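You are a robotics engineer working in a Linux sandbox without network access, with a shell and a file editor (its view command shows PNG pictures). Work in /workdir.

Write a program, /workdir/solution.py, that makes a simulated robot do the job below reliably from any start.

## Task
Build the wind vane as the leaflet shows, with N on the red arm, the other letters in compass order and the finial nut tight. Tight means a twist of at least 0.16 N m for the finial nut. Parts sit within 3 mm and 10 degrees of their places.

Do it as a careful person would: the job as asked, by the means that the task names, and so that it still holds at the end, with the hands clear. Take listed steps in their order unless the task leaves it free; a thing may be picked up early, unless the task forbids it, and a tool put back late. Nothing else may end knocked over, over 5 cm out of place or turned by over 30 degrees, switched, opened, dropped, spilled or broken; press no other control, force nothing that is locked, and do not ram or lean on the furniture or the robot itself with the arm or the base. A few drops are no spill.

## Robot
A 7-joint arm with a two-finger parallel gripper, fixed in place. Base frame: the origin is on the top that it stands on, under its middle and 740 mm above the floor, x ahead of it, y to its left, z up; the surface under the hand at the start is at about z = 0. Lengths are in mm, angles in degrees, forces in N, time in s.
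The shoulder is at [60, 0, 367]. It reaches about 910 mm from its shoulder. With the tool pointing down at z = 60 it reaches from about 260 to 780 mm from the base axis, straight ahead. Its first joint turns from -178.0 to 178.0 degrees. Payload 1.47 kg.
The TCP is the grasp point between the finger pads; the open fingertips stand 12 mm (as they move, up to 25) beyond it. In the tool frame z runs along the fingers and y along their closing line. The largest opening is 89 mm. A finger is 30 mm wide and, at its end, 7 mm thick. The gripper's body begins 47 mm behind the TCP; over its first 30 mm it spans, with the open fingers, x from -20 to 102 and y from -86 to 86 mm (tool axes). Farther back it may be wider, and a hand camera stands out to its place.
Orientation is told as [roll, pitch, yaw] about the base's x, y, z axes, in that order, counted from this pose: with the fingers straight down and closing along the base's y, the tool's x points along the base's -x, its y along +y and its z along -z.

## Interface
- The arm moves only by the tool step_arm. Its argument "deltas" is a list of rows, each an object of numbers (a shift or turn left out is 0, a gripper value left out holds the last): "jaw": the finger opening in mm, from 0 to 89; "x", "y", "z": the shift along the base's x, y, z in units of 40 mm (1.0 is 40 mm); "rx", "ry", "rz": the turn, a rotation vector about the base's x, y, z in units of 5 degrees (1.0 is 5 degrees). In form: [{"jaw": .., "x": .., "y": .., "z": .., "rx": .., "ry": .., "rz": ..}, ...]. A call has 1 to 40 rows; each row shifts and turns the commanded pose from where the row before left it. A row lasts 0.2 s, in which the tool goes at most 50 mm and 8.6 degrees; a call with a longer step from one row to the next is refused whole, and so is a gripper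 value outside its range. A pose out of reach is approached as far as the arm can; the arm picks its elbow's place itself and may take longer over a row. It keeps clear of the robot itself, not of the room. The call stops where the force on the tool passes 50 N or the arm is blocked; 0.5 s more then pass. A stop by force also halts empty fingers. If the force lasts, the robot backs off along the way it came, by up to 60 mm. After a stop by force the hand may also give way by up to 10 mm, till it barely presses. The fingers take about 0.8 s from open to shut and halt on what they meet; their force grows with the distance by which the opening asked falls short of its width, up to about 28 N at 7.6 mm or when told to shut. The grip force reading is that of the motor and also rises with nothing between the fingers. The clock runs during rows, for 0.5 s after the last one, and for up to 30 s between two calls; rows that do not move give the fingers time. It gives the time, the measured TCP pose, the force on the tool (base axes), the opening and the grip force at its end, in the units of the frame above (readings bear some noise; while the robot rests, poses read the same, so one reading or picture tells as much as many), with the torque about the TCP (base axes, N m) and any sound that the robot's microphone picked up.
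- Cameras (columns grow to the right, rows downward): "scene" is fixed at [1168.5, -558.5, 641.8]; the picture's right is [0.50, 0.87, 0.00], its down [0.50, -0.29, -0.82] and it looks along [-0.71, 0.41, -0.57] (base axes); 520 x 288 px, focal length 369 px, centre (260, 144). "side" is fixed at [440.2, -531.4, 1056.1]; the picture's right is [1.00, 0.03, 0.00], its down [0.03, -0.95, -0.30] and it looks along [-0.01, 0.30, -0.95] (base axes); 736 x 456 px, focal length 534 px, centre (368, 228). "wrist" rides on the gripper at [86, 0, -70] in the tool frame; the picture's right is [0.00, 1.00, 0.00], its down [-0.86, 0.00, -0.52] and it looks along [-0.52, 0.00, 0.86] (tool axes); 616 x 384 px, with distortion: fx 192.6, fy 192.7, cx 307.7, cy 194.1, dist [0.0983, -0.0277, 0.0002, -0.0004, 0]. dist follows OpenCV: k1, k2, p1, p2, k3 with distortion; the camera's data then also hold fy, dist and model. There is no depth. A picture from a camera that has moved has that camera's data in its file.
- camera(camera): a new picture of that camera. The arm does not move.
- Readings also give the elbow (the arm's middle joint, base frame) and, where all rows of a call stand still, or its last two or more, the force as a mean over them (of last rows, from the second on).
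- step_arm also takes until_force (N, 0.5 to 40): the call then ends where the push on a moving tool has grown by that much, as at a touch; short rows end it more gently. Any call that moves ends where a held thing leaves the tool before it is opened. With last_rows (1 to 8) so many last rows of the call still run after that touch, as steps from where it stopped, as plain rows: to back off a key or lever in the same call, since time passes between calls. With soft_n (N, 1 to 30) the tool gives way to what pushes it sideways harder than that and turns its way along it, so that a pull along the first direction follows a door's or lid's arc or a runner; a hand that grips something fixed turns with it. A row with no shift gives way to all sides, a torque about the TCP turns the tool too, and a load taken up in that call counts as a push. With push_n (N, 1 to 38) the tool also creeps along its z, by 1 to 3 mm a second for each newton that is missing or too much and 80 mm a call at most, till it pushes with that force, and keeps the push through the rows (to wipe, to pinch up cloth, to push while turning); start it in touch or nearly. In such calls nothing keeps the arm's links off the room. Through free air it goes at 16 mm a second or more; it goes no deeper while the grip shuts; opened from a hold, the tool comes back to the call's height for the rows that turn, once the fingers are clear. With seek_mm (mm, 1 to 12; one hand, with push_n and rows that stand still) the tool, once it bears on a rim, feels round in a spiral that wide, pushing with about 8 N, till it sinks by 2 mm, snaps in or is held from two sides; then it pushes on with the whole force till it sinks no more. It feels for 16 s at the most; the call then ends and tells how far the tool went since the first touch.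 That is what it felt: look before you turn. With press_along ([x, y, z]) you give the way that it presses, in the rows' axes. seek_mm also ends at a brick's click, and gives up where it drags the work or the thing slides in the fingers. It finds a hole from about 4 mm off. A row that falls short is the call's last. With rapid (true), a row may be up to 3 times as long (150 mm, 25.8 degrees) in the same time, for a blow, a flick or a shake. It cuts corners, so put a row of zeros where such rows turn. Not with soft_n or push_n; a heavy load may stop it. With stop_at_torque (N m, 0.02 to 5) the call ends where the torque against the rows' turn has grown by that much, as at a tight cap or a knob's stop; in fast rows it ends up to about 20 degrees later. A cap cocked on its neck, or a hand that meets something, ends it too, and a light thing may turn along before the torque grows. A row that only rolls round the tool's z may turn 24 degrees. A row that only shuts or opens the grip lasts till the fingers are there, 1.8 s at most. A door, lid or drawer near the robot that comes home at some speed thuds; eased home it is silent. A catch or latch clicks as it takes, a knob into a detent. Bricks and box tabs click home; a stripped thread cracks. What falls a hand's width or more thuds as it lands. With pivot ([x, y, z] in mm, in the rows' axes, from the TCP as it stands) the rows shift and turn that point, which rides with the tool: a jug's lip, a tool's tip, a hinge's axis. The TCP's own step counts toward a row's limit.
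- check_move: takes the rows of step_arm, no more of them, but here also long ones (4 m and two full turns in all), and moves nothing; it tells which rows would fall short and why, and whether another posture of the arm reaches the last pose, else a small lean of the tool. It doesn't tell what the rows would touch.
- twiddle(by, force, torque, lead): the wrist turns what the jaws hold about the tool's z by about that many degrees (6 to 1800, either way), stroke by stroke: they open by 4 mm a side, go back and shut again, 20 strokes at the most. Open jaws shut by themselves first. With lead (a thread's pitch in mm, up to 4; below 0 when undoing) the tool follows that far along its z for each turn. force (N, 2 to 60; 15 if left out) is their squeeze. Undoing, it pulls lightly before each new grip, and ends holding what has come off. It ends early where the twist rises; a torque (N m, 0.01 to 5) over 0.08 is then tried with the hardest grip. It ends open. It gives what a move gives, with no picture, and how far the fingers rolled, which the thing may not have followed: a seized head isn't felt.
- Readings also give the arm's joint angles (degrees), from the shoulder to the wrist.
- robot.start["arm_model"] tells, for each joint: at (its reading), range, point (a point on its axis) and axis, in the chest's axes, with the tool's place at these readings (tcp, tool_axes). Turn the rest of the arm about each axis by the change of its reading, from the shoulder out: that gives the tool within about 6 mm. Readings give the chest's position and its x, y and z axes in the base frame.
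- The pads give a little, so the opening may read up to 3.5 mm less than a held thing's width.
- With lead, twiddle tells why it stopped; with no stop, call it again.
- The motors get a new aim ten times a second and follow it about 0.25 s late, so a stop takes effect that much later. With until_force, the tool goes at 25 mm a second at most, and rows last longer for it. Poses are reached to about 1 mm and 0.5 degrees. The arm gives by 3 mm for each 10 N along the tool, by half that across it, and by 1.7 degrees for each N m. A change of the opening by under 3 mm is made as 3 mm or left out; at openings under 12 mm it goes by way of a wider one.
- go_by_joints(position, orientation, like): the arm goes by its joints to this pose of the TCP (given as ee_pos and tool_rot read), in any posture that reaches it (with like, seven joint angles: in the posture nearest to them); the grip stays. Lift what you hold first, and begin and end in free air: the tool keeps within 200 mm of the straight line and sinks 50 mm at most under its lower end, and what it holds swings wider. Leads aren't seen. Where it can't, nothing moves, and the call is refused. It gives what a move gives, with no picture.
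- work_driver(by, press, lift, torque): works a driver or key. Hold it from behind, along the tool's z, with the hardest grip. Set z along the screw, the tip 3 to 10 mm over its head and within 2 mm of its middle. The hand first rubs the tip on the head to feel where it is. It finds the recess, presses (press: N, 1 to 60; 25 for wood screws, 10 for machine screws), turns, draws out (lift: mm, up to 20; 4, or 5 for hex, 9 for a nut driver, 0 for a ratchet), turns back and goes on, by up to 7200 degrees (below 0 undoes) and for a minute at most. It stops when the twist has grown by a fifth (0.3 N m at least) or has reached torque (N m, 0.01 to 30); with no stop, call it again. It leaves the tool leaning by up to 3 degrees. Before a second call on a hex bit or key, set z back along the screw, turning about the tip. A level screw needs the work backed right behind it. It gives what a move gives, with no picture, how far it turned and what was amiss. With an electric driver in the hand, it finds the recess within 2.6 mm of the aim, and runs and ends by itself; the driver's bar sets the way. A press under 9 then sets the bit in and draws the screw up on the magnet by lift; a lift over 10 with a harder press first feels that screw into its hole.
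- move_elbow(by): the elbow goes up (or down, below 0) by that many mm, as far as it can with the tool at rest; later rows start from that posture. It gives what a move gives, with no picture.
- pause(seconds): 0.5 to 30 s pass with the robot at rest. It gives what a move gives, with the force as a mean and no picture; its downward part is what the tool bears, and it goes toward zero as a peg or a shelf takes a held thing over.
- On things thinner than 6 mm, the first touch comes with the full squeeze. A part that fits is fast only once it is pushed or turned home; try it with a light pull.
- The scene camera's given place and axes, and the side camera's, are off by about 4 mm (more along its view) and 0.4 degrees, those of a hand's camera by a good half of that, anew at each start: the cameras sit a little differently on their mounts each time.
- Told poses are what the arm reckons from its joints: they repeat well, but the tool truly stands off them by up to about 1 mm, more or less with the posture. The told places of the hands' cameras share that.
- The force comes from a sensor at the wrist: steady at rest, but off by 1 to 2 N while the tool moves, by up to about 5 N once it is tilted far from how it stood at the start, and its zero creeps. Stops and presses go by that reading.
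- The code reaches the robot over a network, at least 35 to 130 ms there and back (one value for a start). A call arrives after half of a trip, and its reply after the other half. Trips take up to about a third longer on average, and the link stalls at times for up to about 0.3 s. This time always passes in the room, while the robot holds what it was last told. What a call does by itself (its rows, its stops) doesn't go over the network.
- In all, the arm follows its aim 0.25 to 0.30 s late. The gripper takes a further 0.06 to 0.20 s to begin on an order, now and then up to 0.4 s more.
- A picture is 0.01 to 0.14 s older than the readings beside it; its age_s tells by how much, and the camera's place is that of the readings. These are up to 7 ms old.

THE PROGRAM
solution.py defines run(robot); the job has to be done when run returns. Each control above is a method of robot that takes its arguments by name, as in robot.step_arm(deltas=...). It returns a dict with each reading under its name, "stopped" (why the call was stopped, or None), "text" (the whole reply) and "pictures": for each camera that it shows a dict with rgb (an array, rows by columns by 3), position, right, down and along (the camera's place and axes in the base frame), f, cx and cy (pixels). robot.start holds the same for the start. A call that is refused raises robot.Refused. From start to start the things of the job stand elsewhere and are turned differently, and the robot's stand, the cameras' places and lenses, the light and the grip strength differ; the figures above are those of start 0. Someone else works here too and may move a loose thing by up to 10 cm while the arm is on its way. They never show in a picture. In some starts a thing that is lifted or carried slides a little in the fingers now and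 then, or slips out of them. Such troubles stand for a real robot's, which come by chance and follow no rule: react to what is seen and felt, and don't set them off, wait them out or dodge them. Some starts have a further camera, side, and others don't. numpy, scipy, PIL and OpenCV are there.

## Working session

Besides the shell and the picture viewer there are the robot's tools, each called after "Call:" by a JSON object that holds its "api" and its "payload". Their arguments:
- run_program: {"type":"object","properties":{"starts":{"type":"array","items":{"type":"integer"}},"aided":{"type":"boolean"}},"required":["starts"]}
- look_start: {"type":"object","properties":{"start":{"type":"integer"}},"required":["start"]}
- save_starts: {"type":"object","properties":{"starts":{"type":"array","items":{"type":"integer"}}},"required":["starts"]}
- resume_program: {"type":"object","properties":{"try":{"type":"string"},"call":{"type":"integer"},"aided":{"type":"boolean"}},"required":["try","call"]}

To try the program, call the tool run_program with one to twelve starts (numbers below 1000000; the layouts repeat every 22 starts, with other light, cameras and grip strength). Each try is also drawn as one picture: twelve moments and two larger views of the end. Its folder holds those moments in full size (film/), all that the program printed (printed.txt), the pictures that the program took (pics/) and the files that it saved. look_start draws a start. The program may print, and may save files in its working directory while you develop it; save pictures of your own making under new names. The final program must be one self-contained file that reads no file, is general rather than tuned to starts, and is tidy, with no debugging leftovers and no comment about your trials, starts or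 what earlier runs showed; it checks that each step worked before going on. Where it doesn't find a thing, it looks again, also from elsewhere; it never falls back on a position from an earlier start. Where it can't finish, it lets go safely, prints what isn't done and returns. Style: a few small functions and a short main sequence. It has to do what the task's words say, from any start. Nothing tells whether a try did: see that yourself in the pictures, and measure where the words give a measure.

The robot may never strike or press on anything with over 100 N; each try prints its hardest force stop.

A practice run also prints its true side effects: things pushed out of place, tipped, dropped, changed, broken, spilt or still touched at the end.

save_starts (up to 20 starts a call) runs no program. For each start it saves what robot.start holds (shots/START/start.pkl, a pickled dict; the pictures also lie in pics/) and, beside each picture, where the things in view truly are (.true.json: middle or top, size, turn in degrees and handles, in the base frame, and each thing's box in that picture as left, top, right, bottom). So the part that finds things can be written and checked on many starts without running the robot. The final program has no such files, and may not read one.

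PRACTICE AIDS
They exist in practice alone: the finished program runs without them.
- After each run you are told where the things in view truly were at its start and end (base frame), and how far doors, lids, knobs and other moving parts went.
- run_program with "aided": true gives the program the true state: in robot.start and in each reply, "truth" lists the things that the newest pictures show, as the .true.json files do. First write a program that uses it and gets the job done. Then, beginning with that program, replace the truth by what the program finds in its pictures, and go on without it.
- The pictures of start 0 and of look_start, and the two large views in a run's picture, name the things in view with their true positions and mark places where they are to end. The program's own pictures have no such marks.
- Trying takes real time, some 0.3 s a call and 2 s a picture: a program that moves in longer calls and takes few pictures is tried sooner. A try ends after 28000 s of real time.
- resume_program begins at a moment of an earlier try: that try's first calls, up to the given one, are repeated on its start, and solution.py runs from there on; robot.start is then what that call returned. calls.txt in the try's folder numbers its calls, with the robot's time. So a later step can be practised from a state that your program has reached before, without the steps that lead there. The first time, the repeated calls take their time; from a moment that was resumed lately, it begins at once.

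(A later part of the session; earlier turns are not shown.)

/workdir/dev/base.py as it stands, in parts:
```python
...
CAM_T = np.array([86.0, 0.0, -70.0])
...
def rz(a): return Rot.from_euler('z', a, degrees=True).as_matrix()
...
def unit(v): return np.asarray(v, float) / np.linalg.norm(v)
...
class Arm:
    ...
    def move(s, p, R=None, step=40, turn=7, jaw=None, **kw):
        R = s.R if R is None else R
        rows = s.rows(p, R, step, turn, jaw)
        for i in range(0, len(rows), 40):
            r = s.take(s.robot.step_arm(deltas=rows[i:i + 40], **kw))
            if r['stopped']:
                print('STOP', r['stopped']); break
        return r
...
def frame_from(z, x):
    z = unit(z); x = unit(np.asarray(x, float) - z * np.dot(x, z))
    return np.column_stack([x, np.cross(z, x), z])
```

Call:
{"api": "run_program", "payload": {"starts": [0], "aided": true}}

```text
start 0: the program ran to its end; ended at 17 s after 22 calls; force stops 0; side effects: none; picture: runs/003_start0/film.png
truly, at the start (base frame, mm): north letter middle [248.0, -95.0, 27.0], turned -136.0 degrees; east letter middle [208.0, -215.0, 27.0], turned 151.0 degrees; south letter middle [294.0, -231.0, 27.0], turned 45.0 degrees; west letter middle [290.0, 54.0, 27.0], turned 64.0 degrees; ball bearing middle [88.0, -290.0, 5.0], turned -33.0 degrees; cup hub middle [249.0, -26.0, 11.0], turned -86.0 degrees; wind scoop middle [561.0, -293.0, 9.0], turned 103.0 degrees; wind scoop middle [703.0, -302.0, 25.0], turned 78.0 degrees; wind scoop middle [765.0, 49.0, 9.0], turned -12.0 degrees; hub cover middle [643.0, 15.0, 15.0], turned -147.0 degrees; fish vane middle [380.0, -289.0, 32.0], turned 172.0 degrees; finial nut middle [779.0, -233.0, 14.0], turned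 165.0 degrees; compass cross middle [450.0, -115.0, 73.0], turned 0.0 degrees; leaflet middle [355.0, 225.0, 133.0], turned 9.0 degrees; cup board middle [655.0, -204.0, 10.0], turned -4.0 degrees; vane rest middle [441.0, -286.0, 12.0], turned -7.0 degrees
truly, at the end (base frame, mm): north letter middle [248.0, -95.0, 27.0], turned -136.0 degrees; east letter middle [208.0, -215.0, 27.0], turned 151.0 degrees; south letter middle [294.0, -231.0, 27.0], turned 45.0 degrees; west letter middle [290.0, 54.0, 27.0], turned 64.0 degrees; ball bearing middle [88.0, -290.0, 5.0], turned -33.0 degrees; cup hub middle [249.0, -26.0, 11.0], turned -86.0 degrees; wind scoop middle [561.0, -293.0, 9.0], turned 103.0 degrees; wind scoop middle [703.0, -302.0, 25.0], turned 78.0 degrees; wind scoop middle [765.0, 49.0, 9.0], turned -12.0 degrees; hub cover middle [643.0, 15.0, 15.0], turned -147.0 degrees; fish vane middle [380.0, -289.0, 32.0], turned 172.0 degrees; finial nut middle [779.0, -233.0, 14.0], turned 165.0 degrees; leaflet middle [355.0, 225.0, 133.0], turned 9.0 degrees; compass cross middle [450.0, -115.0, 73.0], turned 0.0 degrees; tape measure middle [-70.0, 270.0, 33.0], turned 12.0 degrees
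-20.0]
chest position: [0.1, -0.0, 367.0]
chest axes: [[1.0, 0.0, 0.0], [0.0, 1.0, 0.0], [0.0, 0.0, 1.0]]
every row is in reach
[360.51453139 190.18261906 187.16031691] clock: 10.1
ee_pos: [361.2, 190.7, 187.4]
tool_rot: [0.1, 54.9, -80.9]
wrist_force: [-0.1, 0.5, 0.2]
moment: [-0.13, 0.01, -0.04]
gripper_width: 88.9
gripper_force: 0.1
joint angles: [-33.1, 4.2, 37.7, 150.7, 67.6, 58.6, -149.0]
elbow: [130.0, -7.1, 656.0]
joints allow a turn about the tool's z of: [320.0, -20.0]
chest position: [0.1, -0.0, 367.0]
chest axes: [[1.0, 0.0, 0.0], [0.0, 1.0, 0.0], [0.0, 0.0, 1.0]]
every row is in reach
[479.03713226 208.95475487 187.16031691] clock: 11.8
ee_pos: [479.4, 209.0, 186.8]
tool_rot: [0.1, 54.9, -80.8]
wrist_force: [0.1, 0.7, 0.1]
moment: [-0.13, 0.03, -0.01]
gripper_width: 88.9
gripper_force: 0.1
joint angles: [-27.3, 23.9, 34.8, 128.1, 56.2, 52.7, -137.3]
elbow: [214.0, -45.9, 617.1]
joints allow a turn about the tool's z of: [310.0, -120.0]
chest position: [0.1, -0.0, 367.0]
chest axes: [[1.0, 0.0, 0.0], [0.0, 1.0, 0.0], [0.0, 0.0, 1.0]]
every row is in reach
[488.0410513  152.10624745 105.38515781] clock: 13.3
ee_pos: [487.9, 151.5, 105.6]
tool_rot: [0.2, 55.0, -80.8]
wrist_force: [-0.1, 0.3, 0.2]
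moment: [-0.12, 0.01, -0.05]
gripper_width: 88.9
gripper_force: 0.0
joint angles: [-29.0, 37.3, 28.5, 123.4, 50.4, 50.3, -145.2]
elbow: [260.0, -82.1, 571.9]
joints allow a turn about the tool's z of: [330.0, -110.0]
chest position: [0.1, -0.0, 367.0]
chest axes: [[1.0, 0.0, 0.0], [0.0, 1.0, 0.0], [0.0, 0.0, 1.0]]
every row is in reach
[369.51845042 133.33411164 105.38515781] clock: 14.8
ee_pos: [368.3, 133.1, 105.6]
tool_rot: [0.0, 55.0, -81.3]
wrist_force: [0.0, 0.2, -0.1]
moment: [-0.07, 0.03, -0.02]
gripper_width: 88.9
gripper_force: 0.0
joint angles: [-37.1, 24.6, 31.2, 145.9, 58.4, 48.9, -158.8]
elbow: [205.9, -76.9, 615.0]
joints allow a turn about the tool's z of: [340.0, -100.0]
chest position: [0.1, -0.0, 367.0]
chest axes: [[1.0, 0.0, 0.0], [0.0, 1.0, 0.0], [0.0, 0.0, 1.0]]
every row is in reach
[250.99584955 114.56197584 105.38515781] clock: 16.4
ee_pos: [251.5, 115.2, 105.2]
tool_rot: [-0.6, 54.6, -81.6]
wrist_force: [0.0, 0.6, -0.2]
moment: [-0.09, 0.03, -0.03]
gripper_width: 88.9
gripper_force: 0.0
joint angles: [-42.9, 12.6, 30.2, 164.8, 62.3, 50.8, -171.4]
elbow: [156.9, -54.2, 642.9]
joints allow a turn about the tool's z of: [350.0, 0.0]
chest position: [0.1, -0.0, 367.0]
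chest axes: [[1.0, 0.0, 0.0], [0.0, 1.0, 0.0], [0.0, 0.0, 1.0]]
```

```bash
cd /workdir; ls runs/003_start0 runs/003_start0/*; head -60 runs/003_start0/printed.txt; cat runs/003_start0/calls.txt
```

```text
runs/003_start0/calls.txt
runs/003_start0/film.png
runs/003_start0/printed.txt
runs/003_start0/solution.py

runs/003_start0:
calls.txt
film
film.png
pics
printed.txt
solution.py

runs/003_start0/film:
00_0s.png
01_0s.png
02_5s.png
03_5s.png
04_5s.png
05_5s.png
06_12s.png
07_12s.png
08_12s.png
09_12s.png
10_17s.png
11_17s.png

runs/003_start0/pics:
000_scene.json
000_scene.png
000_side.json
000_side.png
000_wrist.json
000_wrist.png
005_wrist.json
005_wrist.png
008_wrist.json
008_wrist.png
011_wrist.json
011_wrist.png
015_wrist.json
015_wrist.png
018_wrist.json
018_wrist.png
021_wrist.json
021_wrist.png
024_wrist.json
024_wrist.png
['Refused', 'start']
[ 0.12792453 -0.80768371  0.57557131]
clock: 3.4
ee_pos: [449.5, -20.6, 330.9]
tool_rot: [-0.2, 54.9, -81.2]
wrist_force: [0.1, 0.4, 0.2]
moment: [-0.11, 0.02, -0.03]
gripper_width: 88.9
gripper_force: 0.0
joint angles: [-102.6, 49.2, 90.1, 120.6, 3.6, 77.0, -104.5]
elbow: [63.1, -227.9, 558.0]
joints allow a turn about the tool's z of: [310.0, -120.0]
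chest position: [0.1, -0.0, 367.0]
chest axes: [[1.0, 0.0, 0.0], [0.0, 1.0, 0.0], [0.0, 0.0, 1.0]]
dict_keys(['stopped', 'text', 'clock', 'ee_pos', 'tool_rot', 'wrist_force', 'moment', 'gripper_width', 'gripper_force', 'joint angles', 'elbow', "joints allow a turn about the tool's z of", 'chest position', 'chest axes', 'truth', 'pictures']) []
every row is in reach
[374.8716001   99.53565477 178.3852133 ] clock: 5.4
ee_pos: [374.2, 100.2, 178.0]
tool_rot: [-0.3, 55.0, -81.1]
wrist_force: [-0.3, 1.0, 0.0]
moment: [-0.15, 0.01, -0.04]
gripper_width: 88.9
gripper_force: 0.1
joint angles: [-96.7, 52.0, 78.2, 150.3, -1.2, 42.9, -110.2]
elbow: [83.1, -242.1, 539.0]
joints allow a turn about the tool's z of: [320.0, -110.0]
chest position: [0.1, -0.0, 367.0]
chest axes: [[1.0, 0.0, 0.0], [0.0, 1.0, 0.0], [0.0, 0.0, 1.0]]
every row is in reach
[241.99193052 171.41048326 187.16031691] clock: 8.5
ee_pos: [242.4, 170.4, 187.0]
tool_rot: [0.5, 54.5, -80.7]
wrist_force: [0.0, 0.4, -0.1]
moment: [-0.09, 0.02, -0.03]
gripper_width: 88.9
gripper_force: 0.2
joint angles: [-32.2, -22.4, 35.0, 172.9, 73.5, 72.4, -155.3]
elbow: [14.9, 64.0, 654.0]
joints allow a turn about the tool's z of: [10.0, -20.0]
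chest position: [0.1, -0.0, 367.0]
chest axes: [[1.0, 0.0, 0.0], [0.0, 1.0, 0.0], [0.0, 0.0, 1.0]]
every row is in reach
[360.51453139 190.18261906 187.16031691] clock: 10.1
ee_pos: [361.2, 190.7, 187.4]
tool_rot: [0.1, 54.9, -80.9]
wrist_force: [-0.1, 0.5, 0.2]
moment: [-0.13, 0.01, -0.04]
gripper_width: 88.9
gripper_force: 0.1
joint angles: [-33.1, 4.2, 37.7, 150.7, 67.6, 58.6, -149.0]
elbow: [130.0, -7.1, 656.0]
joints allow a turn about the tool's z of: [320.0, -20.0]
chest position: [0.1, -0.0, 367.0]
chest axes: [[1.0, 0.0, 0.0], [0.0, 1.0, 0.0], [0.0, 0.0, 1.0]]
every row is in reach
[479.03713226 208.95475487 187.16031691] clock: 11.8
ee_pos: [479.4, 209.0, 186.8]
tool_rot: [0.1, 54.9, -80.8]
wrist_force: [0.1, 0.7, 0.1]
moment: [-0.13, 0.03, -0.01]
1 3.4 s step_arm
2 3.5 s check_move
3 5.4 s step_arm
4 5.5 s camera
5 5.6 s check_move
6 8.5 s step_arm
7 8.6 s camera
8 8.7 s check_move
9 10.1 s step_arm
10 10.2 s camera
11 10.4 s check_move
12 11.8 s step_arm
13 11.9 s camera
14 12.0 s check_move
15 13.3 s step_arm
16 13.4 s camera
17 13.5 s check_move
18 14.8 s step_arm
19 14.9 s camera
20 15.0 s check_move
21 16.4 s step_arm
22 16.5 s camera
```

```bash
cd /workdir; cat > dev/vis.py <<'EOF'
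import numpy as np, cv2, json
def load(path):
    path=path.replace('.png','').replace('.json','')
    c=json.load(open(path+'.json'))
    c={k:(np.array(v,float) if isinstance(v,list) else v) for k,v in c.items()}
    c['rgb']=cv2.imread(path+'.png')[:,:,::-1].copy()
    return c
def project(c,P):
    d=np.asarray(P,float)-c['position']
    z=d@c['along']; x=d@c['right']/z; y=d@c['down']/z
    if 'dist' in c:
        k1,k2,p1,p2,k3=c['dist']; r2=x*x+y*y
        g=1+k1*r2+k2*r2*r2+k3*r2**3
        x,y=x*g+2*p1*x*y+p2*(r2+2*x*x), y*g+p1*(r2+2*y*y)+2*p2*x*y
    return np.stack([c['f']*x+c['cx'],c.get('fy',c['f'])*y+c['cy']],-1)
def warp(c,o,u,v,w,h,s):
    """plane picture: centre o, axes u (right), v (up), size w x h mm, s px/mm"""
    a=(np.arange(int(w*s))+.5)/s-w/2; b=h/2-(np.arange(int(h*s))+.5)/s
    P=np.asarray(o,float)+a[None,:,None]*np.asarray(u,float)+b[:,None,None]*np.asarray(v,float)
    uv=project(c,P).astype(np.float32)
    return cv2.remap(c['rgb'],uv[...,0],uv[...,1],cv2.INTER_CUBIC)
def save(p,im): cv2.imwrite(p,np.ascontiguousarray(im[:,:,::-1]))
EOF
python3 -c "
import sys; sys.path.insert(0,'dev')
from vis import *
from base import *
c0=np.array([355,225,133.]);Rl=rz(9);up=Rl@unit([0,183,260]);rt=Rl@np.array([1.,0,0])
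ims=[]
for n in ['005']:
    c=load(f'runs/003_start0/pics/{n}_wrist'); save('dev/m.png',warp(c,c0,rt,up,460,360,3))
ims=[load(f'runs/003_start0/pics/{n}_wrist')['rgb'] for n in ['008','011','015','018','021','024']]
save('dev/m2.png',np.vstack([np.hstack(ims[:3]),np.hstack(ims[3:][::-1])]))
"
```

```text
(no output)
```

View /workdir/dev/m.png

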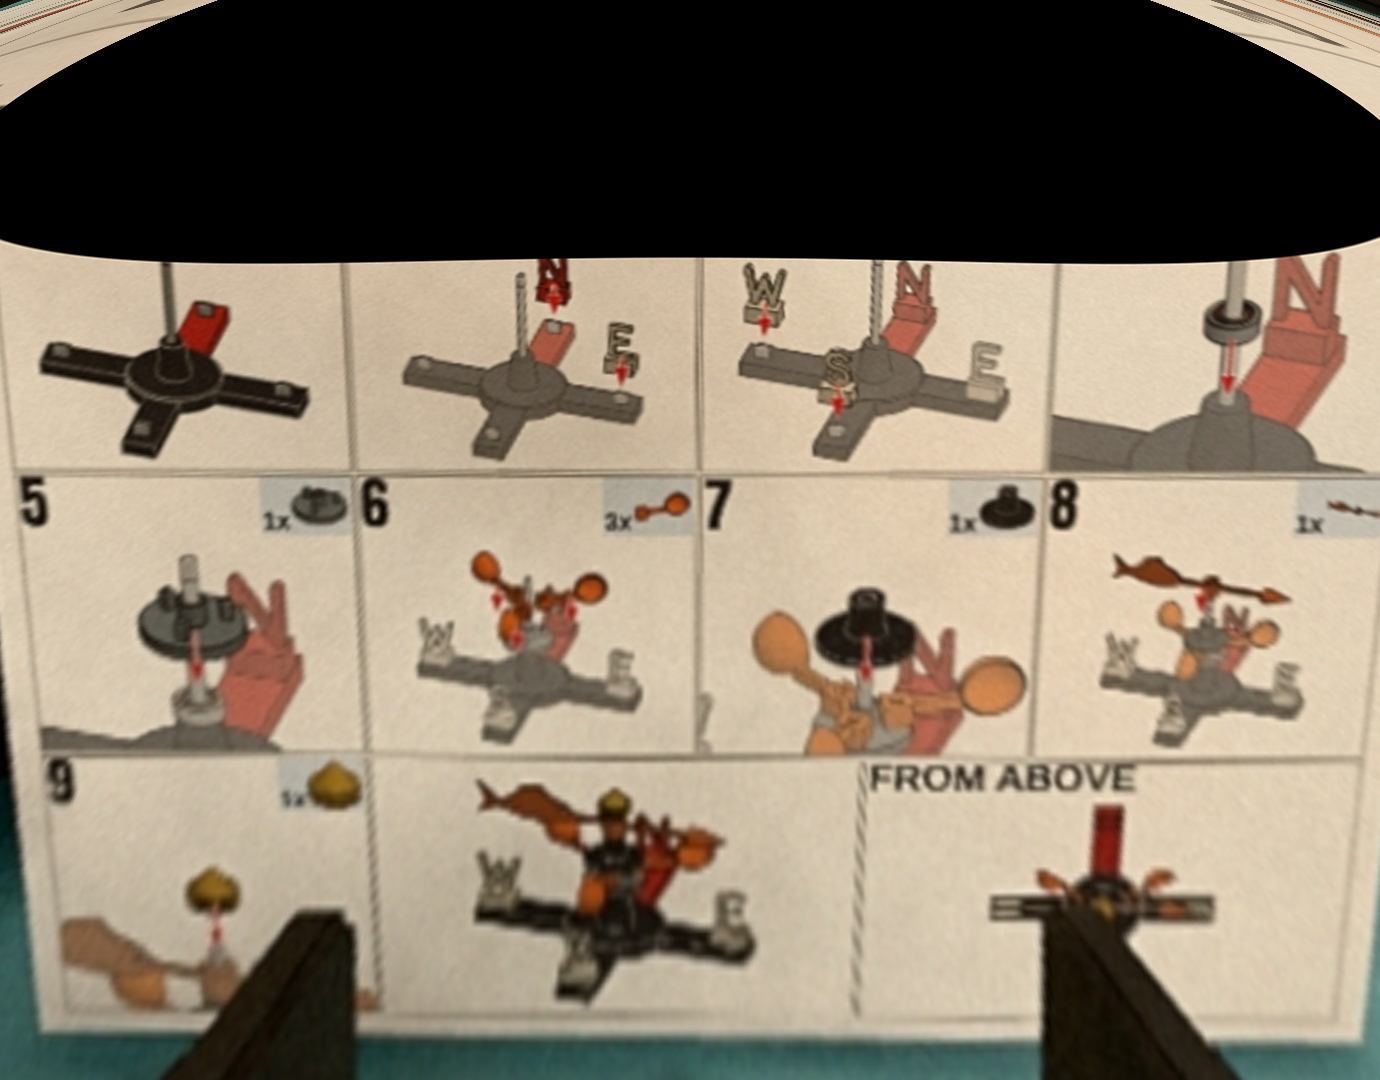

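View /workdir/dev/m2.png

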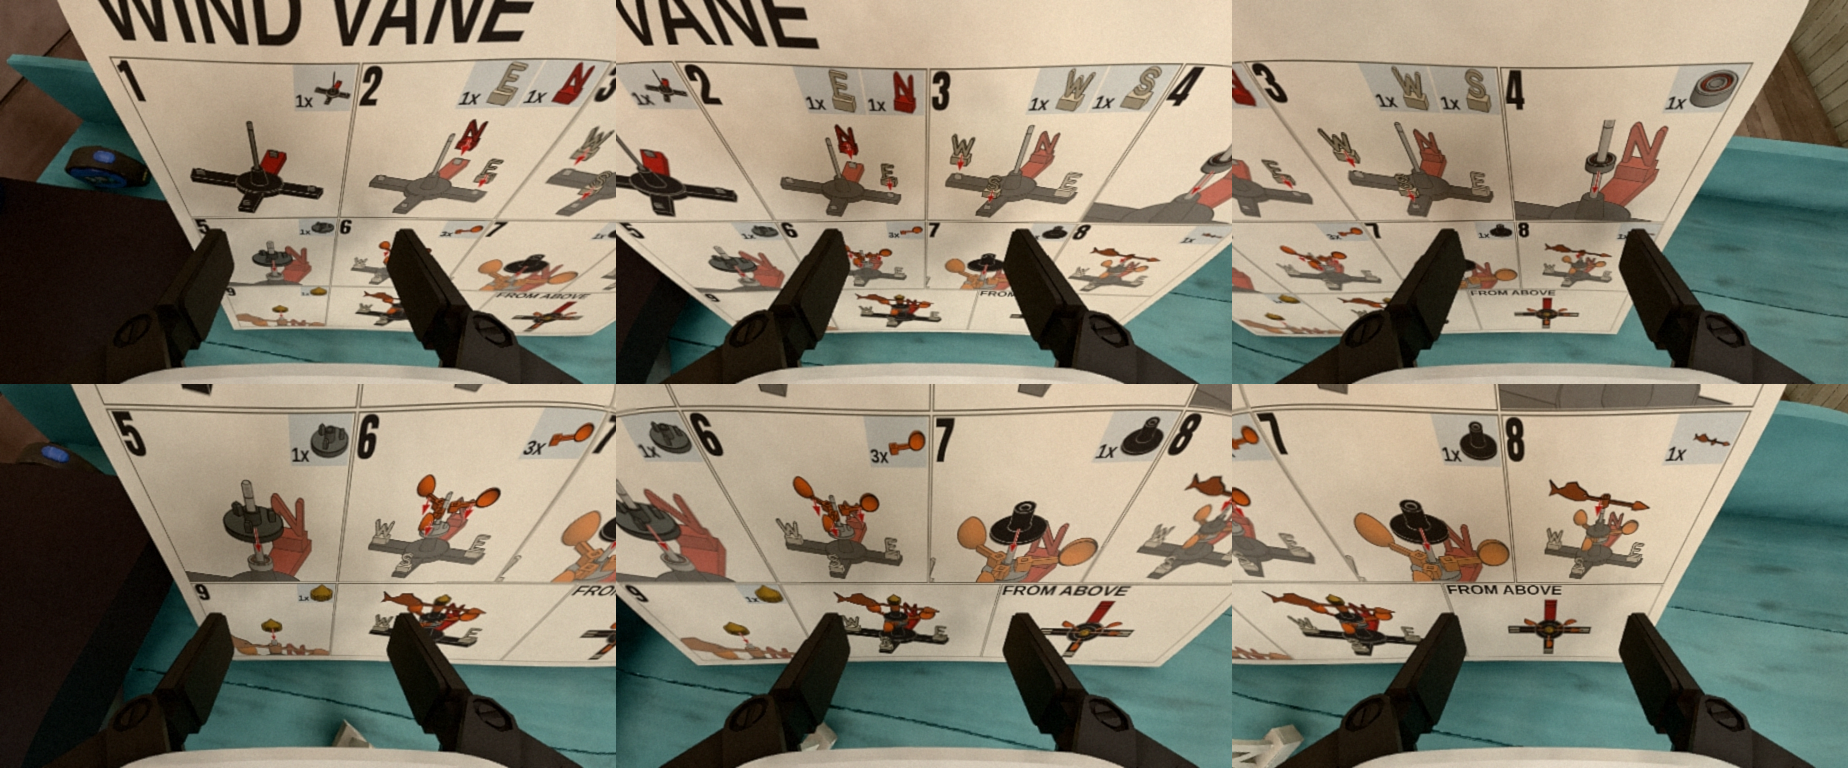

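```bash
cd /workdir; cat > dev/e1.py <<'EOF'
def run(robot):
    a = Arm(robot)
    c = np.array([355, 225, 133.]); yaw = 9
    Rl = rz(yaw)
    up = Rl @ unit([0, 183, 260]); rt = Rl @ np.array([1., 0, 0]); n = np.cross(rt, up)
    R = frame_from(-n, up)
    r = a.move([450, -20, 330], R)
    for (u, v, d) in [(0, 0, 200), (-50, 75, 105), (50, 75, 105), (130, 75, 105), (130, -20, 105), (50, -20, 105), (-50, -20, 105), (-130, -20, 105), (-130, -90, 105), (-20, -90, 105), (120, -90, 105)]:
        camp = c + rt * u + up * (v + 10) + n * d
        p = camp - R @ CAM_T
        if p[2] < 60:
            R = frame_from(unit(-n + np.array([0,0,0.35])), up)
            camp = camp + up * 10 + n * 15
            p = camp - R @ CAM_T
            print(p)
            if p[2] < 75: p[2] = 75
        r = a.move(p, R)
        print(p, r['ee_pos'])
        pic = a.pic()
EOF
cat dev/base.py dev/e1.py > solution.py
```

```text
(no output)
```

Call:
{"api": "run_program", "payload": {"starts": [0], "aided": true}}

```text
start 0: the program ran to its end; ended at 19 s after 23 calls; force stops 0; side effects: none; picture: runs/004_start0/film.png
truly, at the start (base frame, mm): north letter middle [248.0, -95.0, 27.0], turned -136.0 degrees; east letter middle [208.0, -215.0, 27.0], turned 151.0 degrees; south letter middle [294.0, -231.0, 27.0], turned 45.0 degrees; west letter middle [290.0, 54.0, 27.0], turned 64.0 degrees; ball bearing middle [88.0, -290.0, 5.0], turned -33.0 degrees; cup hub middle [249.0, -26.0, 11.0], turned -86.0 degrees; wind scoop middle [561.0, -293.0, 9.0], turned 103.0 degrees; wind scoop middle [703.0, -302.0, 25.0], turned 78.0 degrees; wind scoop middle [765.0, 49.0, 9.0], turned -12.0 degrees; hub cover middle [643.0, 15.0, 15.0], turned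 -147.0 degrees; fish vane middle [380.0, -289.0, 32.0], turned 172.0 degrees; finial nut middle [779.0, -233.0, 14.0], turned 165.0 degrees; compass cross middle [450.0, -115.0, 73.0], turned 0.0 degrees; leaflet middle [355.0, 225.0, 133.0], turned 9.0 degrees; cup board middle [655.0, -204.0, 10.0], turned -4.0 degrees; vane rest middle [441.0, -286.0, 12.0], turned -7.0 degrees
truly, at the end (base frame, mm): north letter middle [248.0, -95.0, 27.0], turned -136.0 degrees; east letter middle [208.0, -215.0, 27.0], turned 151.0 degrees; south letter middle [294.0, -231.0, 27.0], turned 45.0 degrees; west letter middle [290.0, 54.0, 27.0], turned 64.0 degrees; ball bearing middle [88.0, -290.0, 5.0], turned -33.0 degrees; cup hub middle [249.0, -26.0, 11.0], turned -86.0 degrees; wind scoop middle [561.0, -293.0, 9.0], turned 103.0 degrees; wind scoop middle [703.0, -302.0, 25.0], turned 78.0 degrees; wind scoop middle [765.0, 49.0, 9.0], turned -12.0 degrees; hub cover middle [643.0, 15.0, 15.0], turned -147.0 degrees; fish vane middle [380.0, -289.0, 32.0], turned 172.0 degrees; finial nut middle [779.0, -233.0, 14.0], turned 165.0 degrees; leaflet middle [355.0, 226.0, 133.0], turned 9.0 degrees; compass cross middle [458.0, -114.0, 73.0], turned 0.0 degrees; vane rest middle [441.0, -286.0, 12.0], turned -7.0 degrees; cup board middle [655.0, -204.0, 10.0], turned -4.0 degrees
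[378.47316771  76.79625181 145.67514966] [378.9, 76.8, 145.0]
[310.1829808  188.34086176 152.32724433] [310.0, 188.4, 152.0]
[408.95181486 203.98430826 152.32724433] [409.9, 203.6, 152.2]
[487.96688211 216.49906546 152.32724433] [487.6, 216.7, 152.8]
[496.52060519 162.49298341  74.64084319] [496.0, 161.8, 74.2]
[417.50553794 149.97822621  74.64084319] [417.1, 150.0, 74.9]
[318.73670388 134.33477971  74.64084319] [318.5, 134.4, 74.5]
[239.72163664 121.8200225   74.64084319] [239.3, 123.0, 74.4]
[241.27544898 112.00963746  43.30832839]
[241.27544898 112.00963746  75.        ] [242.4, 111.2, 75.4]
[349.92116645 129.21742861  43.30832839]
[349.92116645 129.21742861  75.        ] [350.1, 129.3, 75.4]
[488.19753413 151.11825372  43.30832839]
STOP stopped in row 3: the arm was blocked (hand on something outside); the commanded pose is now the measured one
[488.19753413 151.11825372  75.        ] [377.3, 133.8, 75.9]
```

```bash
cd /workdir; ls runs/004_start0/pics | grep wrist.png | tr '\n' ' '; python3 -c "
import sys,glob; sys.path.insert(0,'dev')
from vis import *
from base import *
c0=np.array([355,225,133.]);Rl=rz(9);up=Rl@unit([0,183,260]);rt=Rl@np.array([1.,0,0]);n=np.cross(rt,up)
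fs=sorted(glob.glob('runs/004_start0/pics/*wrist.png'))[2:]
ims=[]
for f in fs:
    c=load(f); o=c['position']; o=o-n*np.dot(o-c0,n)-up*25
    ims.append(warp(c,o,rt,up,200,140,4.5))
save('dev/m.png',np.vstack([np.hstack([ims[0],ims[1]]),np.hstack([ims[5],ims[4]])]))
save('dev/m2.png',np.vstack([np.hstack([ims[6],ims[3]]),np.hstack([ims[8],ims[9]])]))
"
```

```text
000_wrist.png 004_wrist.png 006_wrist.png 008_wrist.png 010_wrist.png 013_wrist.png 015_wrist.png 017_wrist.png 019_wrist.png 022_wrist.png 024_wrist.png 026_wrist.png 
```

View /workdir/dev/m.png

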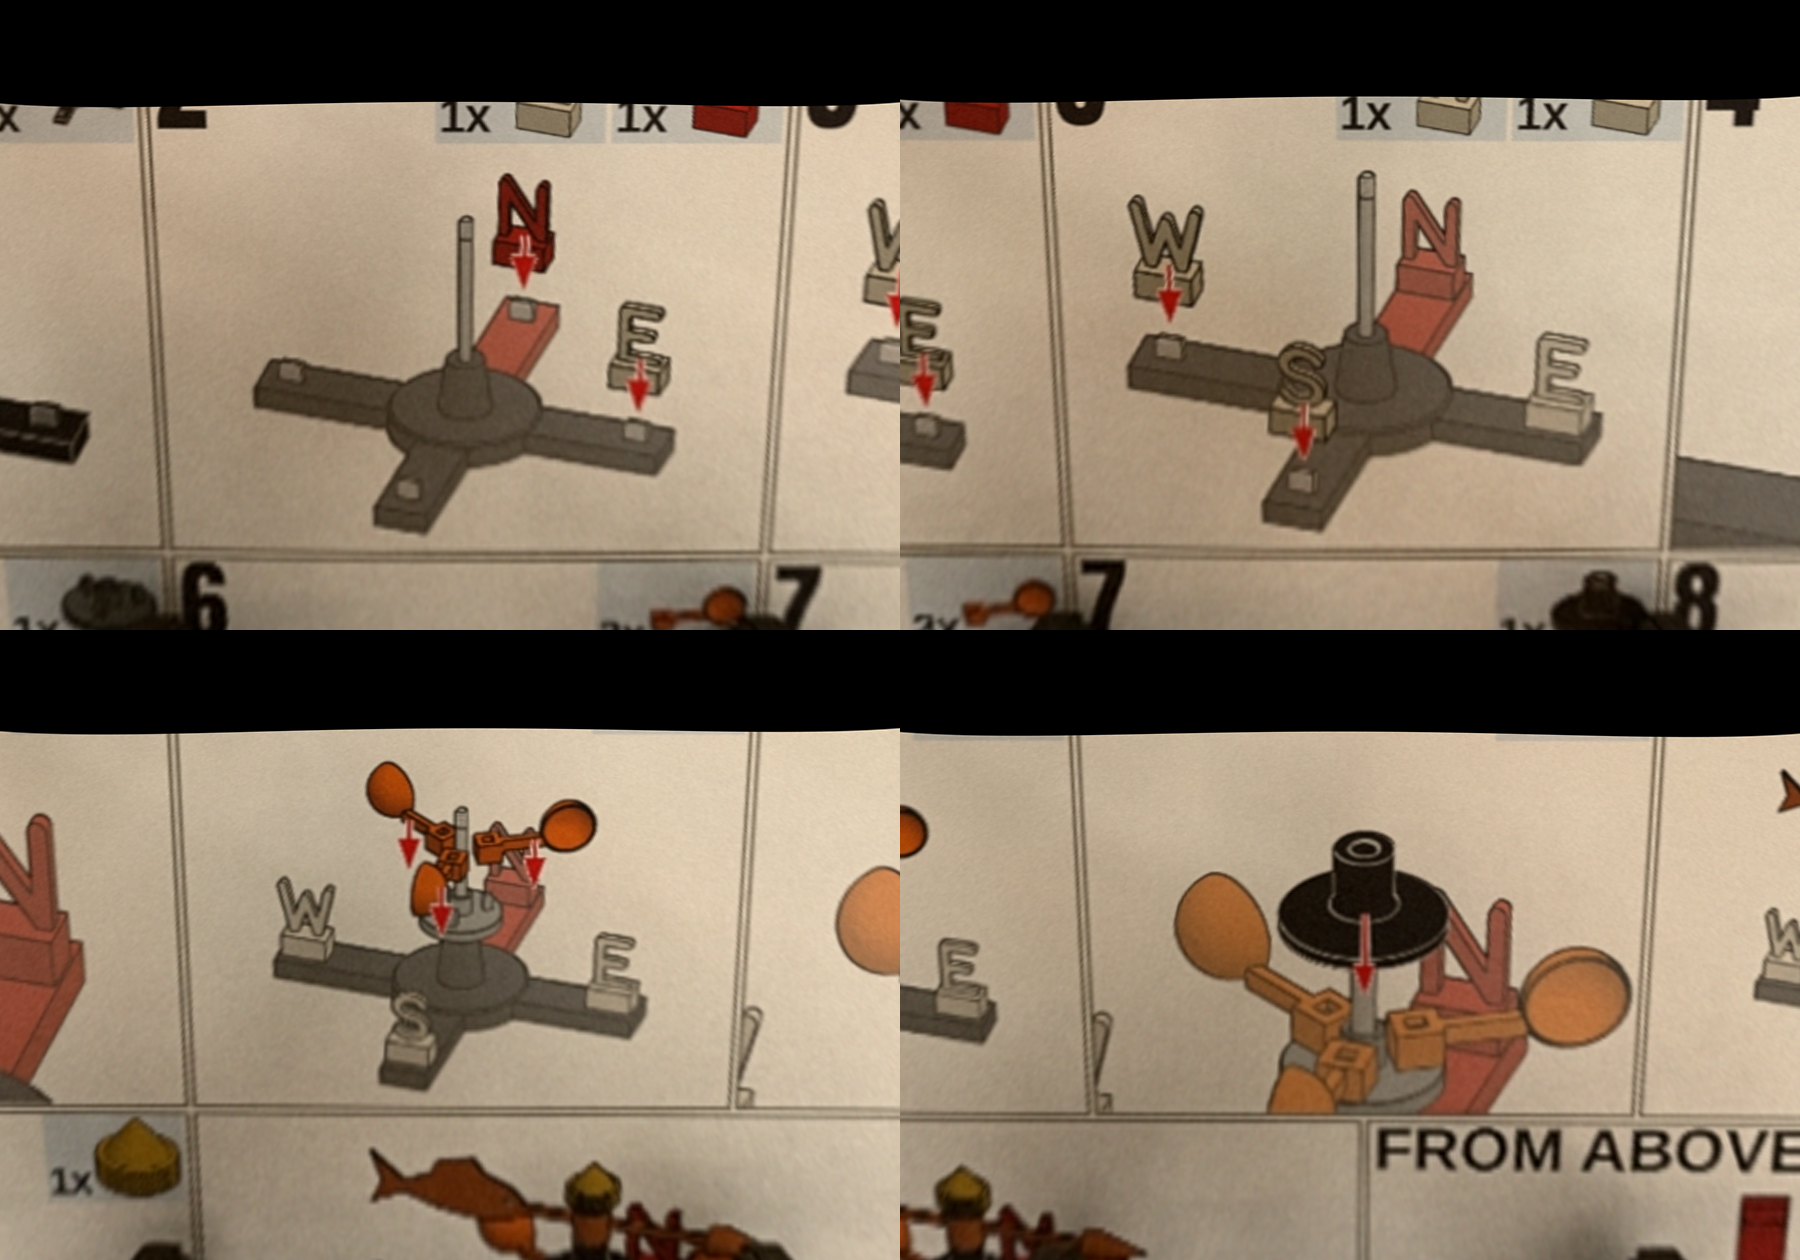

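View /workdir/dev/m2.png

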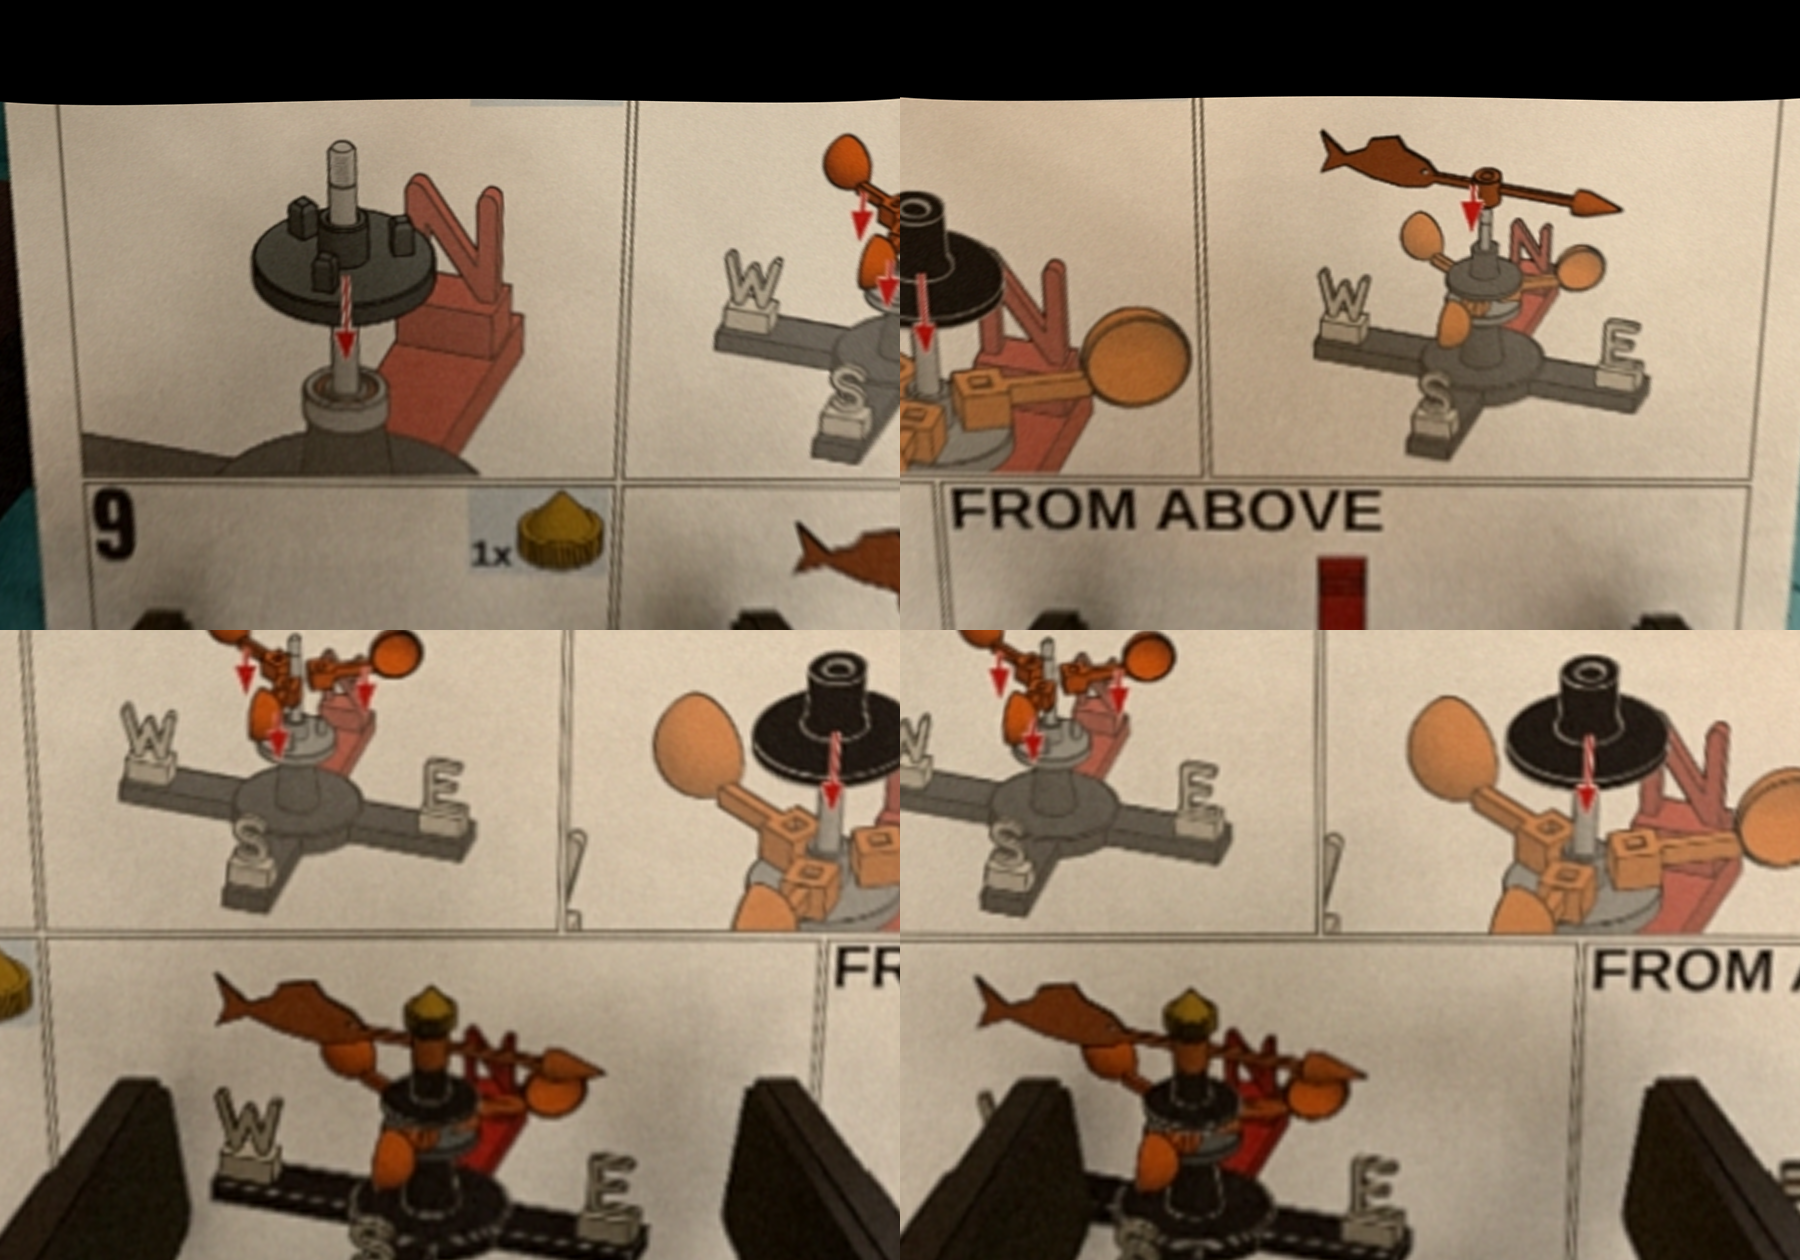

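```bash
cd /workdir; python3 -c "
import cv2,glob
for f in sorted(glob.glob('runs/004_start0/film/*')): print(f,cv2.imread(f).shape)
import json,numpy as np
for s in range(24):
    d={}
    for c in ['side','scene','wrist']:
        t=json.load(open(f'shots/{s}/pics/000_{c}.true.json'))
        for th in t['things']: d[(th['name'],tuple(th['centre']))]=th
    cr=[v for k,v in d.items() if k[0]=='compass cross'][0]
    print(s,'cross',cr['centre'][:2],cr['yaw'],'|',' '.join('%s(%d,z%d,r%d)'%(v['name'].split()[0][:4]+v['name'].split()[-1][:2],v['tilt'],v['centre'][2],np.hypot(*v['centre'][:2])) for k,v in sorted(d.items()) if k[0] not in('compass cross','leaflet','cup board','vane rest') and (v['tilt'] or k[0] in('wind scoop','fish vane') or np.hypot(*v['centre'][:2])>800 or np.hypot(*v['centre'][:2])<240 or v['foot_top_z'][0]>0)))
"
```

```text
runs/004_start0/film/00_0s.png (400, 640, 3)
runs/004_start0/film/01_0s.png (400, 640, 3)
runs/004_start0/film/02_5s.png (400, 640, 3)
runs/004_start0/film/03_5s.png (400, 640, 3)
runs/004_start0/film/04_5s.png (400, 640, 3)
runs/004_start0/film/05_11s.png (400, 640, 3)
runs/004_start0/film/06_11s.png (400, 640, 3)
runs/004_start0/film/07_16s.png (400, 640, 3)
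runs/004_start0/film/08_16s.png (400, 640, 3)
runs/004_start0/film/09_16s.png (400, 640, 3)
runs/004_start0/film/10_19s.png (400, 640, 3)
runs/004_start0/film/11_19s.png (400, 640, 3)
0 cross [450.0, -115.0] 0.0 | fininu(0,z14,r813) fishva(0,z32,r477) windsc(90,z9,r632) windsc(10,z25,r765) windsc(90,z9,r766)
1 cross [450.0, -135.0] -180.0 | cuphu(0,z11,r814) fishva(6,z25,r294) windsc(90,z9,r237) windsc(90,z9,r347) windsc(90,z9,r292)
2 cross [506.0, -201.0] 135.0 | ballbe(0,z5,r822) cuphu(0,z11,r815) fishva(0,z20,r522) hubco(0,z15,r226) soutle(0,z27,r894) windsc(26,z16,r298) windsc(90,z9,r440) windsc(90,z9,r382)
3 cross [550.0, -135.0] -180.0 | cuphu(0,z11,r818) fininu(0,z14,r237) fishva(0,z20,r520) soutle(0,z27,r807) windsc(90,z9,r289) windsc(90,z21,r340) windsc(90,z9,r642)
4 cross [484.0, 293.0] -135.0 | cuphu(0,z11,r806) fishva(0,z32,r450) windsc(90,z9,r212) windsc(90,z9,r290) windsc(0,z30,r322)
5 cross [350.0, -215.0] 0.0 | fishva(0,z32,r496) nortle(0,z27,r223) soutle(0,z27,r210) windsc(90,z21,r649) windsc(90,z9,r745) windsc(90,z9,r667)
6 cross [343.0, -223.0] -45.0 | eastle(0,z27,r193) fishva(0,z20,r569) hubco(0,z15,r801) nortle(0,z27,r183) windsc(90,z14,r572) windsc(90,z9,r714) windsc(90,z9,r773)
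7 cross [470.0, 166.0] 45.0 | fishva(0,z32,r587) hubco(0,z15,r808) windsc(90,z9,r744) windsc(90,z14,r761) windsc(90,z9,r708)
8 cross [435.0, 202.0] 45.0 | cuphu(0,z11,r192) fishva(0,z32,r548) soutle(0,z27,r175) windsc(90,z9,r823) windsc(90,z9,r692) windsc(90,z9,r836)
9 cross [550.0, -35.0] -180.0 | cuphu(0,z11,r862) fishva(0,z32,r577) westle(0,z27,r810) windsc(90,z9,r341) windsc(90,z9,r397) windsc(90,z9,r410)
10 cross [435.0, 131.0] 45.0 | fininu(0,z14,r825) fishva(0,z32,r544) windsc(66,z12,r598) windsc(90,z9,r772) windsc(90,z9,r630)
11 cross [364.0, 60.0] 45.0 | ballbe(0,z5,r234) eastle(0,z27,r224) fishva(0,z20,r436) westle(0,z27,r228) windsc(98,z15,r330) windsc(0,z30,r578) windsc(90,z10,r732)
12 cross [550.0, -135.0] -180.0 | cuphu(0,z11,r889) fishva(0,z20,r779) windsc(90,z9,r305) windsc(90,z21,r313) windsc(90,z9,r377)
13 cross [550.0, 165.0] 180.0 | cuphu(0,z11,r819) eastle(0,z27,r856) fininu(0,z14,r180) fishva(0,z32,r642) windsc(90,z9,r265) windsc(90,z14,r432) windsc(90,z9,r556)
14 cross [550.0, -35.0] -180.0 | eastle(0,z27,r810) fishva(0,z32,r445) nortle(0,z27,r893) windsc(90,z17,r272) windsc(90,z9,r297) windsc(90,z9,r412)
15 cross [550.0, -35.0] -180.0 | cuphu(0,z11,r857) eastle(0,z27,r810) fishva(0,z32,r559) soutle(0,z27,r896) windsc(90,z9,r315) windsc(90,z21,r294) windsc(90,z9,r400)
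16 cross [470.0, 166.0] 45.0 | cuphu(0,z11,r207) eastle(0,z27,r205) fishva(0,z32,r586) windsc(90,z9,r799) windsc(90,z21,r770) windsc(90,z10,r840)
17 cross [399.0, 166.0] 45.0 | cuphu(0,z11,r233) fishva(0,z32,r515) soutle(0,z27,r214) windsc(20,z29,r638) windsc(90,z9,r772) windsc(90,z9,r658)
18 cross [435.0, 202.0] 45.0 | fishva(0,z32,r562) hubco(0,z15,r849) windsc(90,z9,r635) windsc(90,z9,r715) windsc(90,z9,r801)Traceback (most recent call last):
  File "<string>", line 10, in <module>
    cr=[v for k,v in d.items() if k[0]=='compass cross'][0]
       ~~~~~~~~~~~~~~~~~~~~~~~~~~~~~~~~~~~~~~~~~~~~~~~~~^^^
IndexError: list index out of range
```

View /workdir/runs/004_start0/film.png

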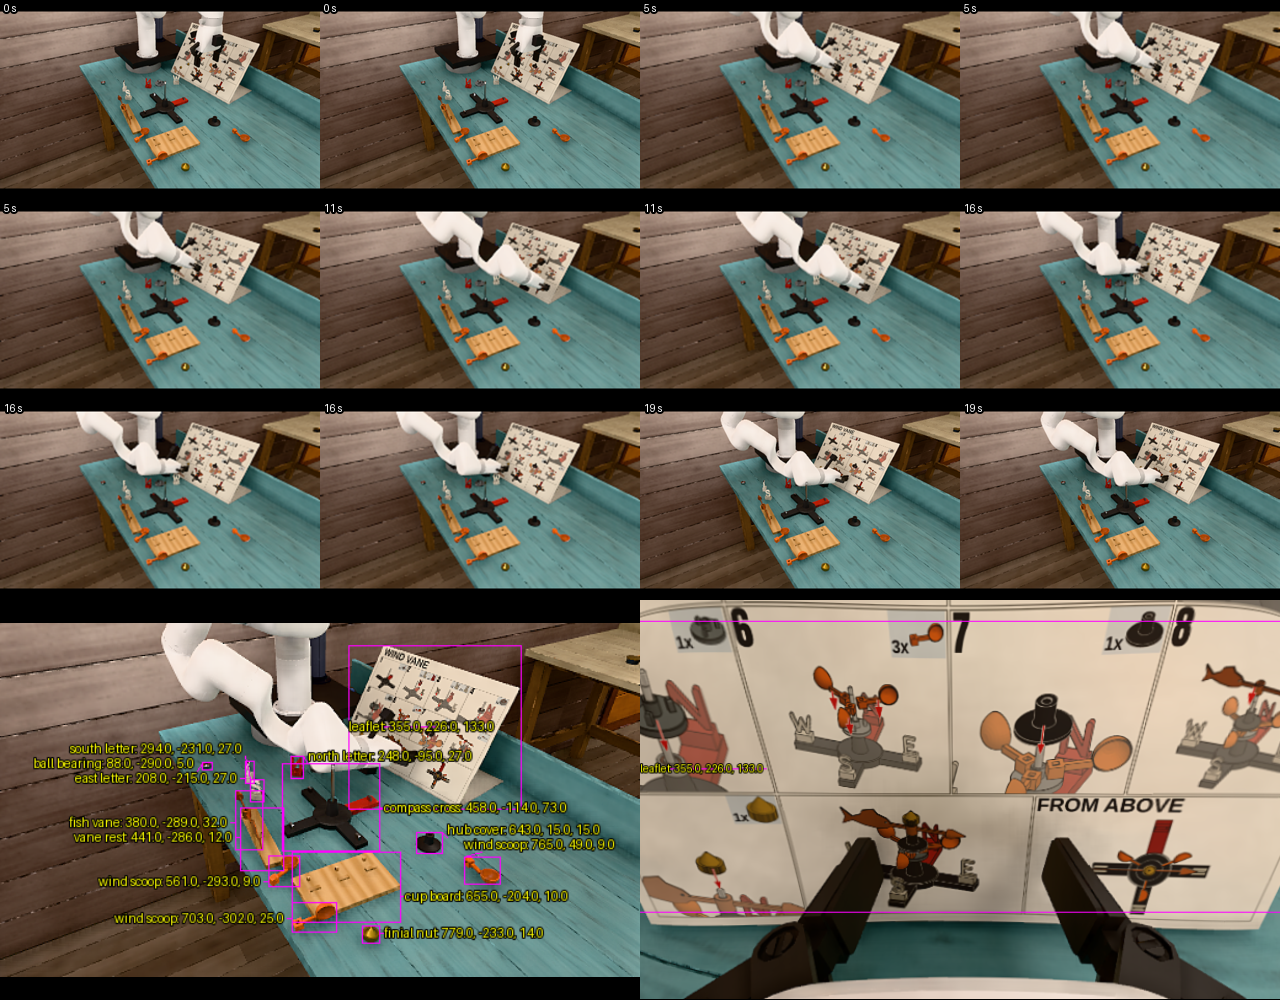

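```bash
cd /workdir; python3 -c "
import cv2,numpy as np,os
ims=[cv2.resize(cv2.imread(f'shots/{s}/pics/000_scene.png'),(650,360),interpolation=cv2.INTER_CUBIC) for s in [1,4,6,8,11,13,16,19,20,21,22,12]]
g=np.vstack([np.hstack(ims[i*3:i*3+3]) for i in range(4)])
cv2.imwrite('dev/m.png',g)
ims=[cv2.resize(cv2.imread(f'shots/{s}/pics/000_side.png'),(640,400)) for s in range(12,24)]
g=np.vstack([np.hstack(ims[i*3:i*3+3]) for i in range(4)])
cv2.imwrite('dev/m2.png',g)
"
```

```text
(no output)
```

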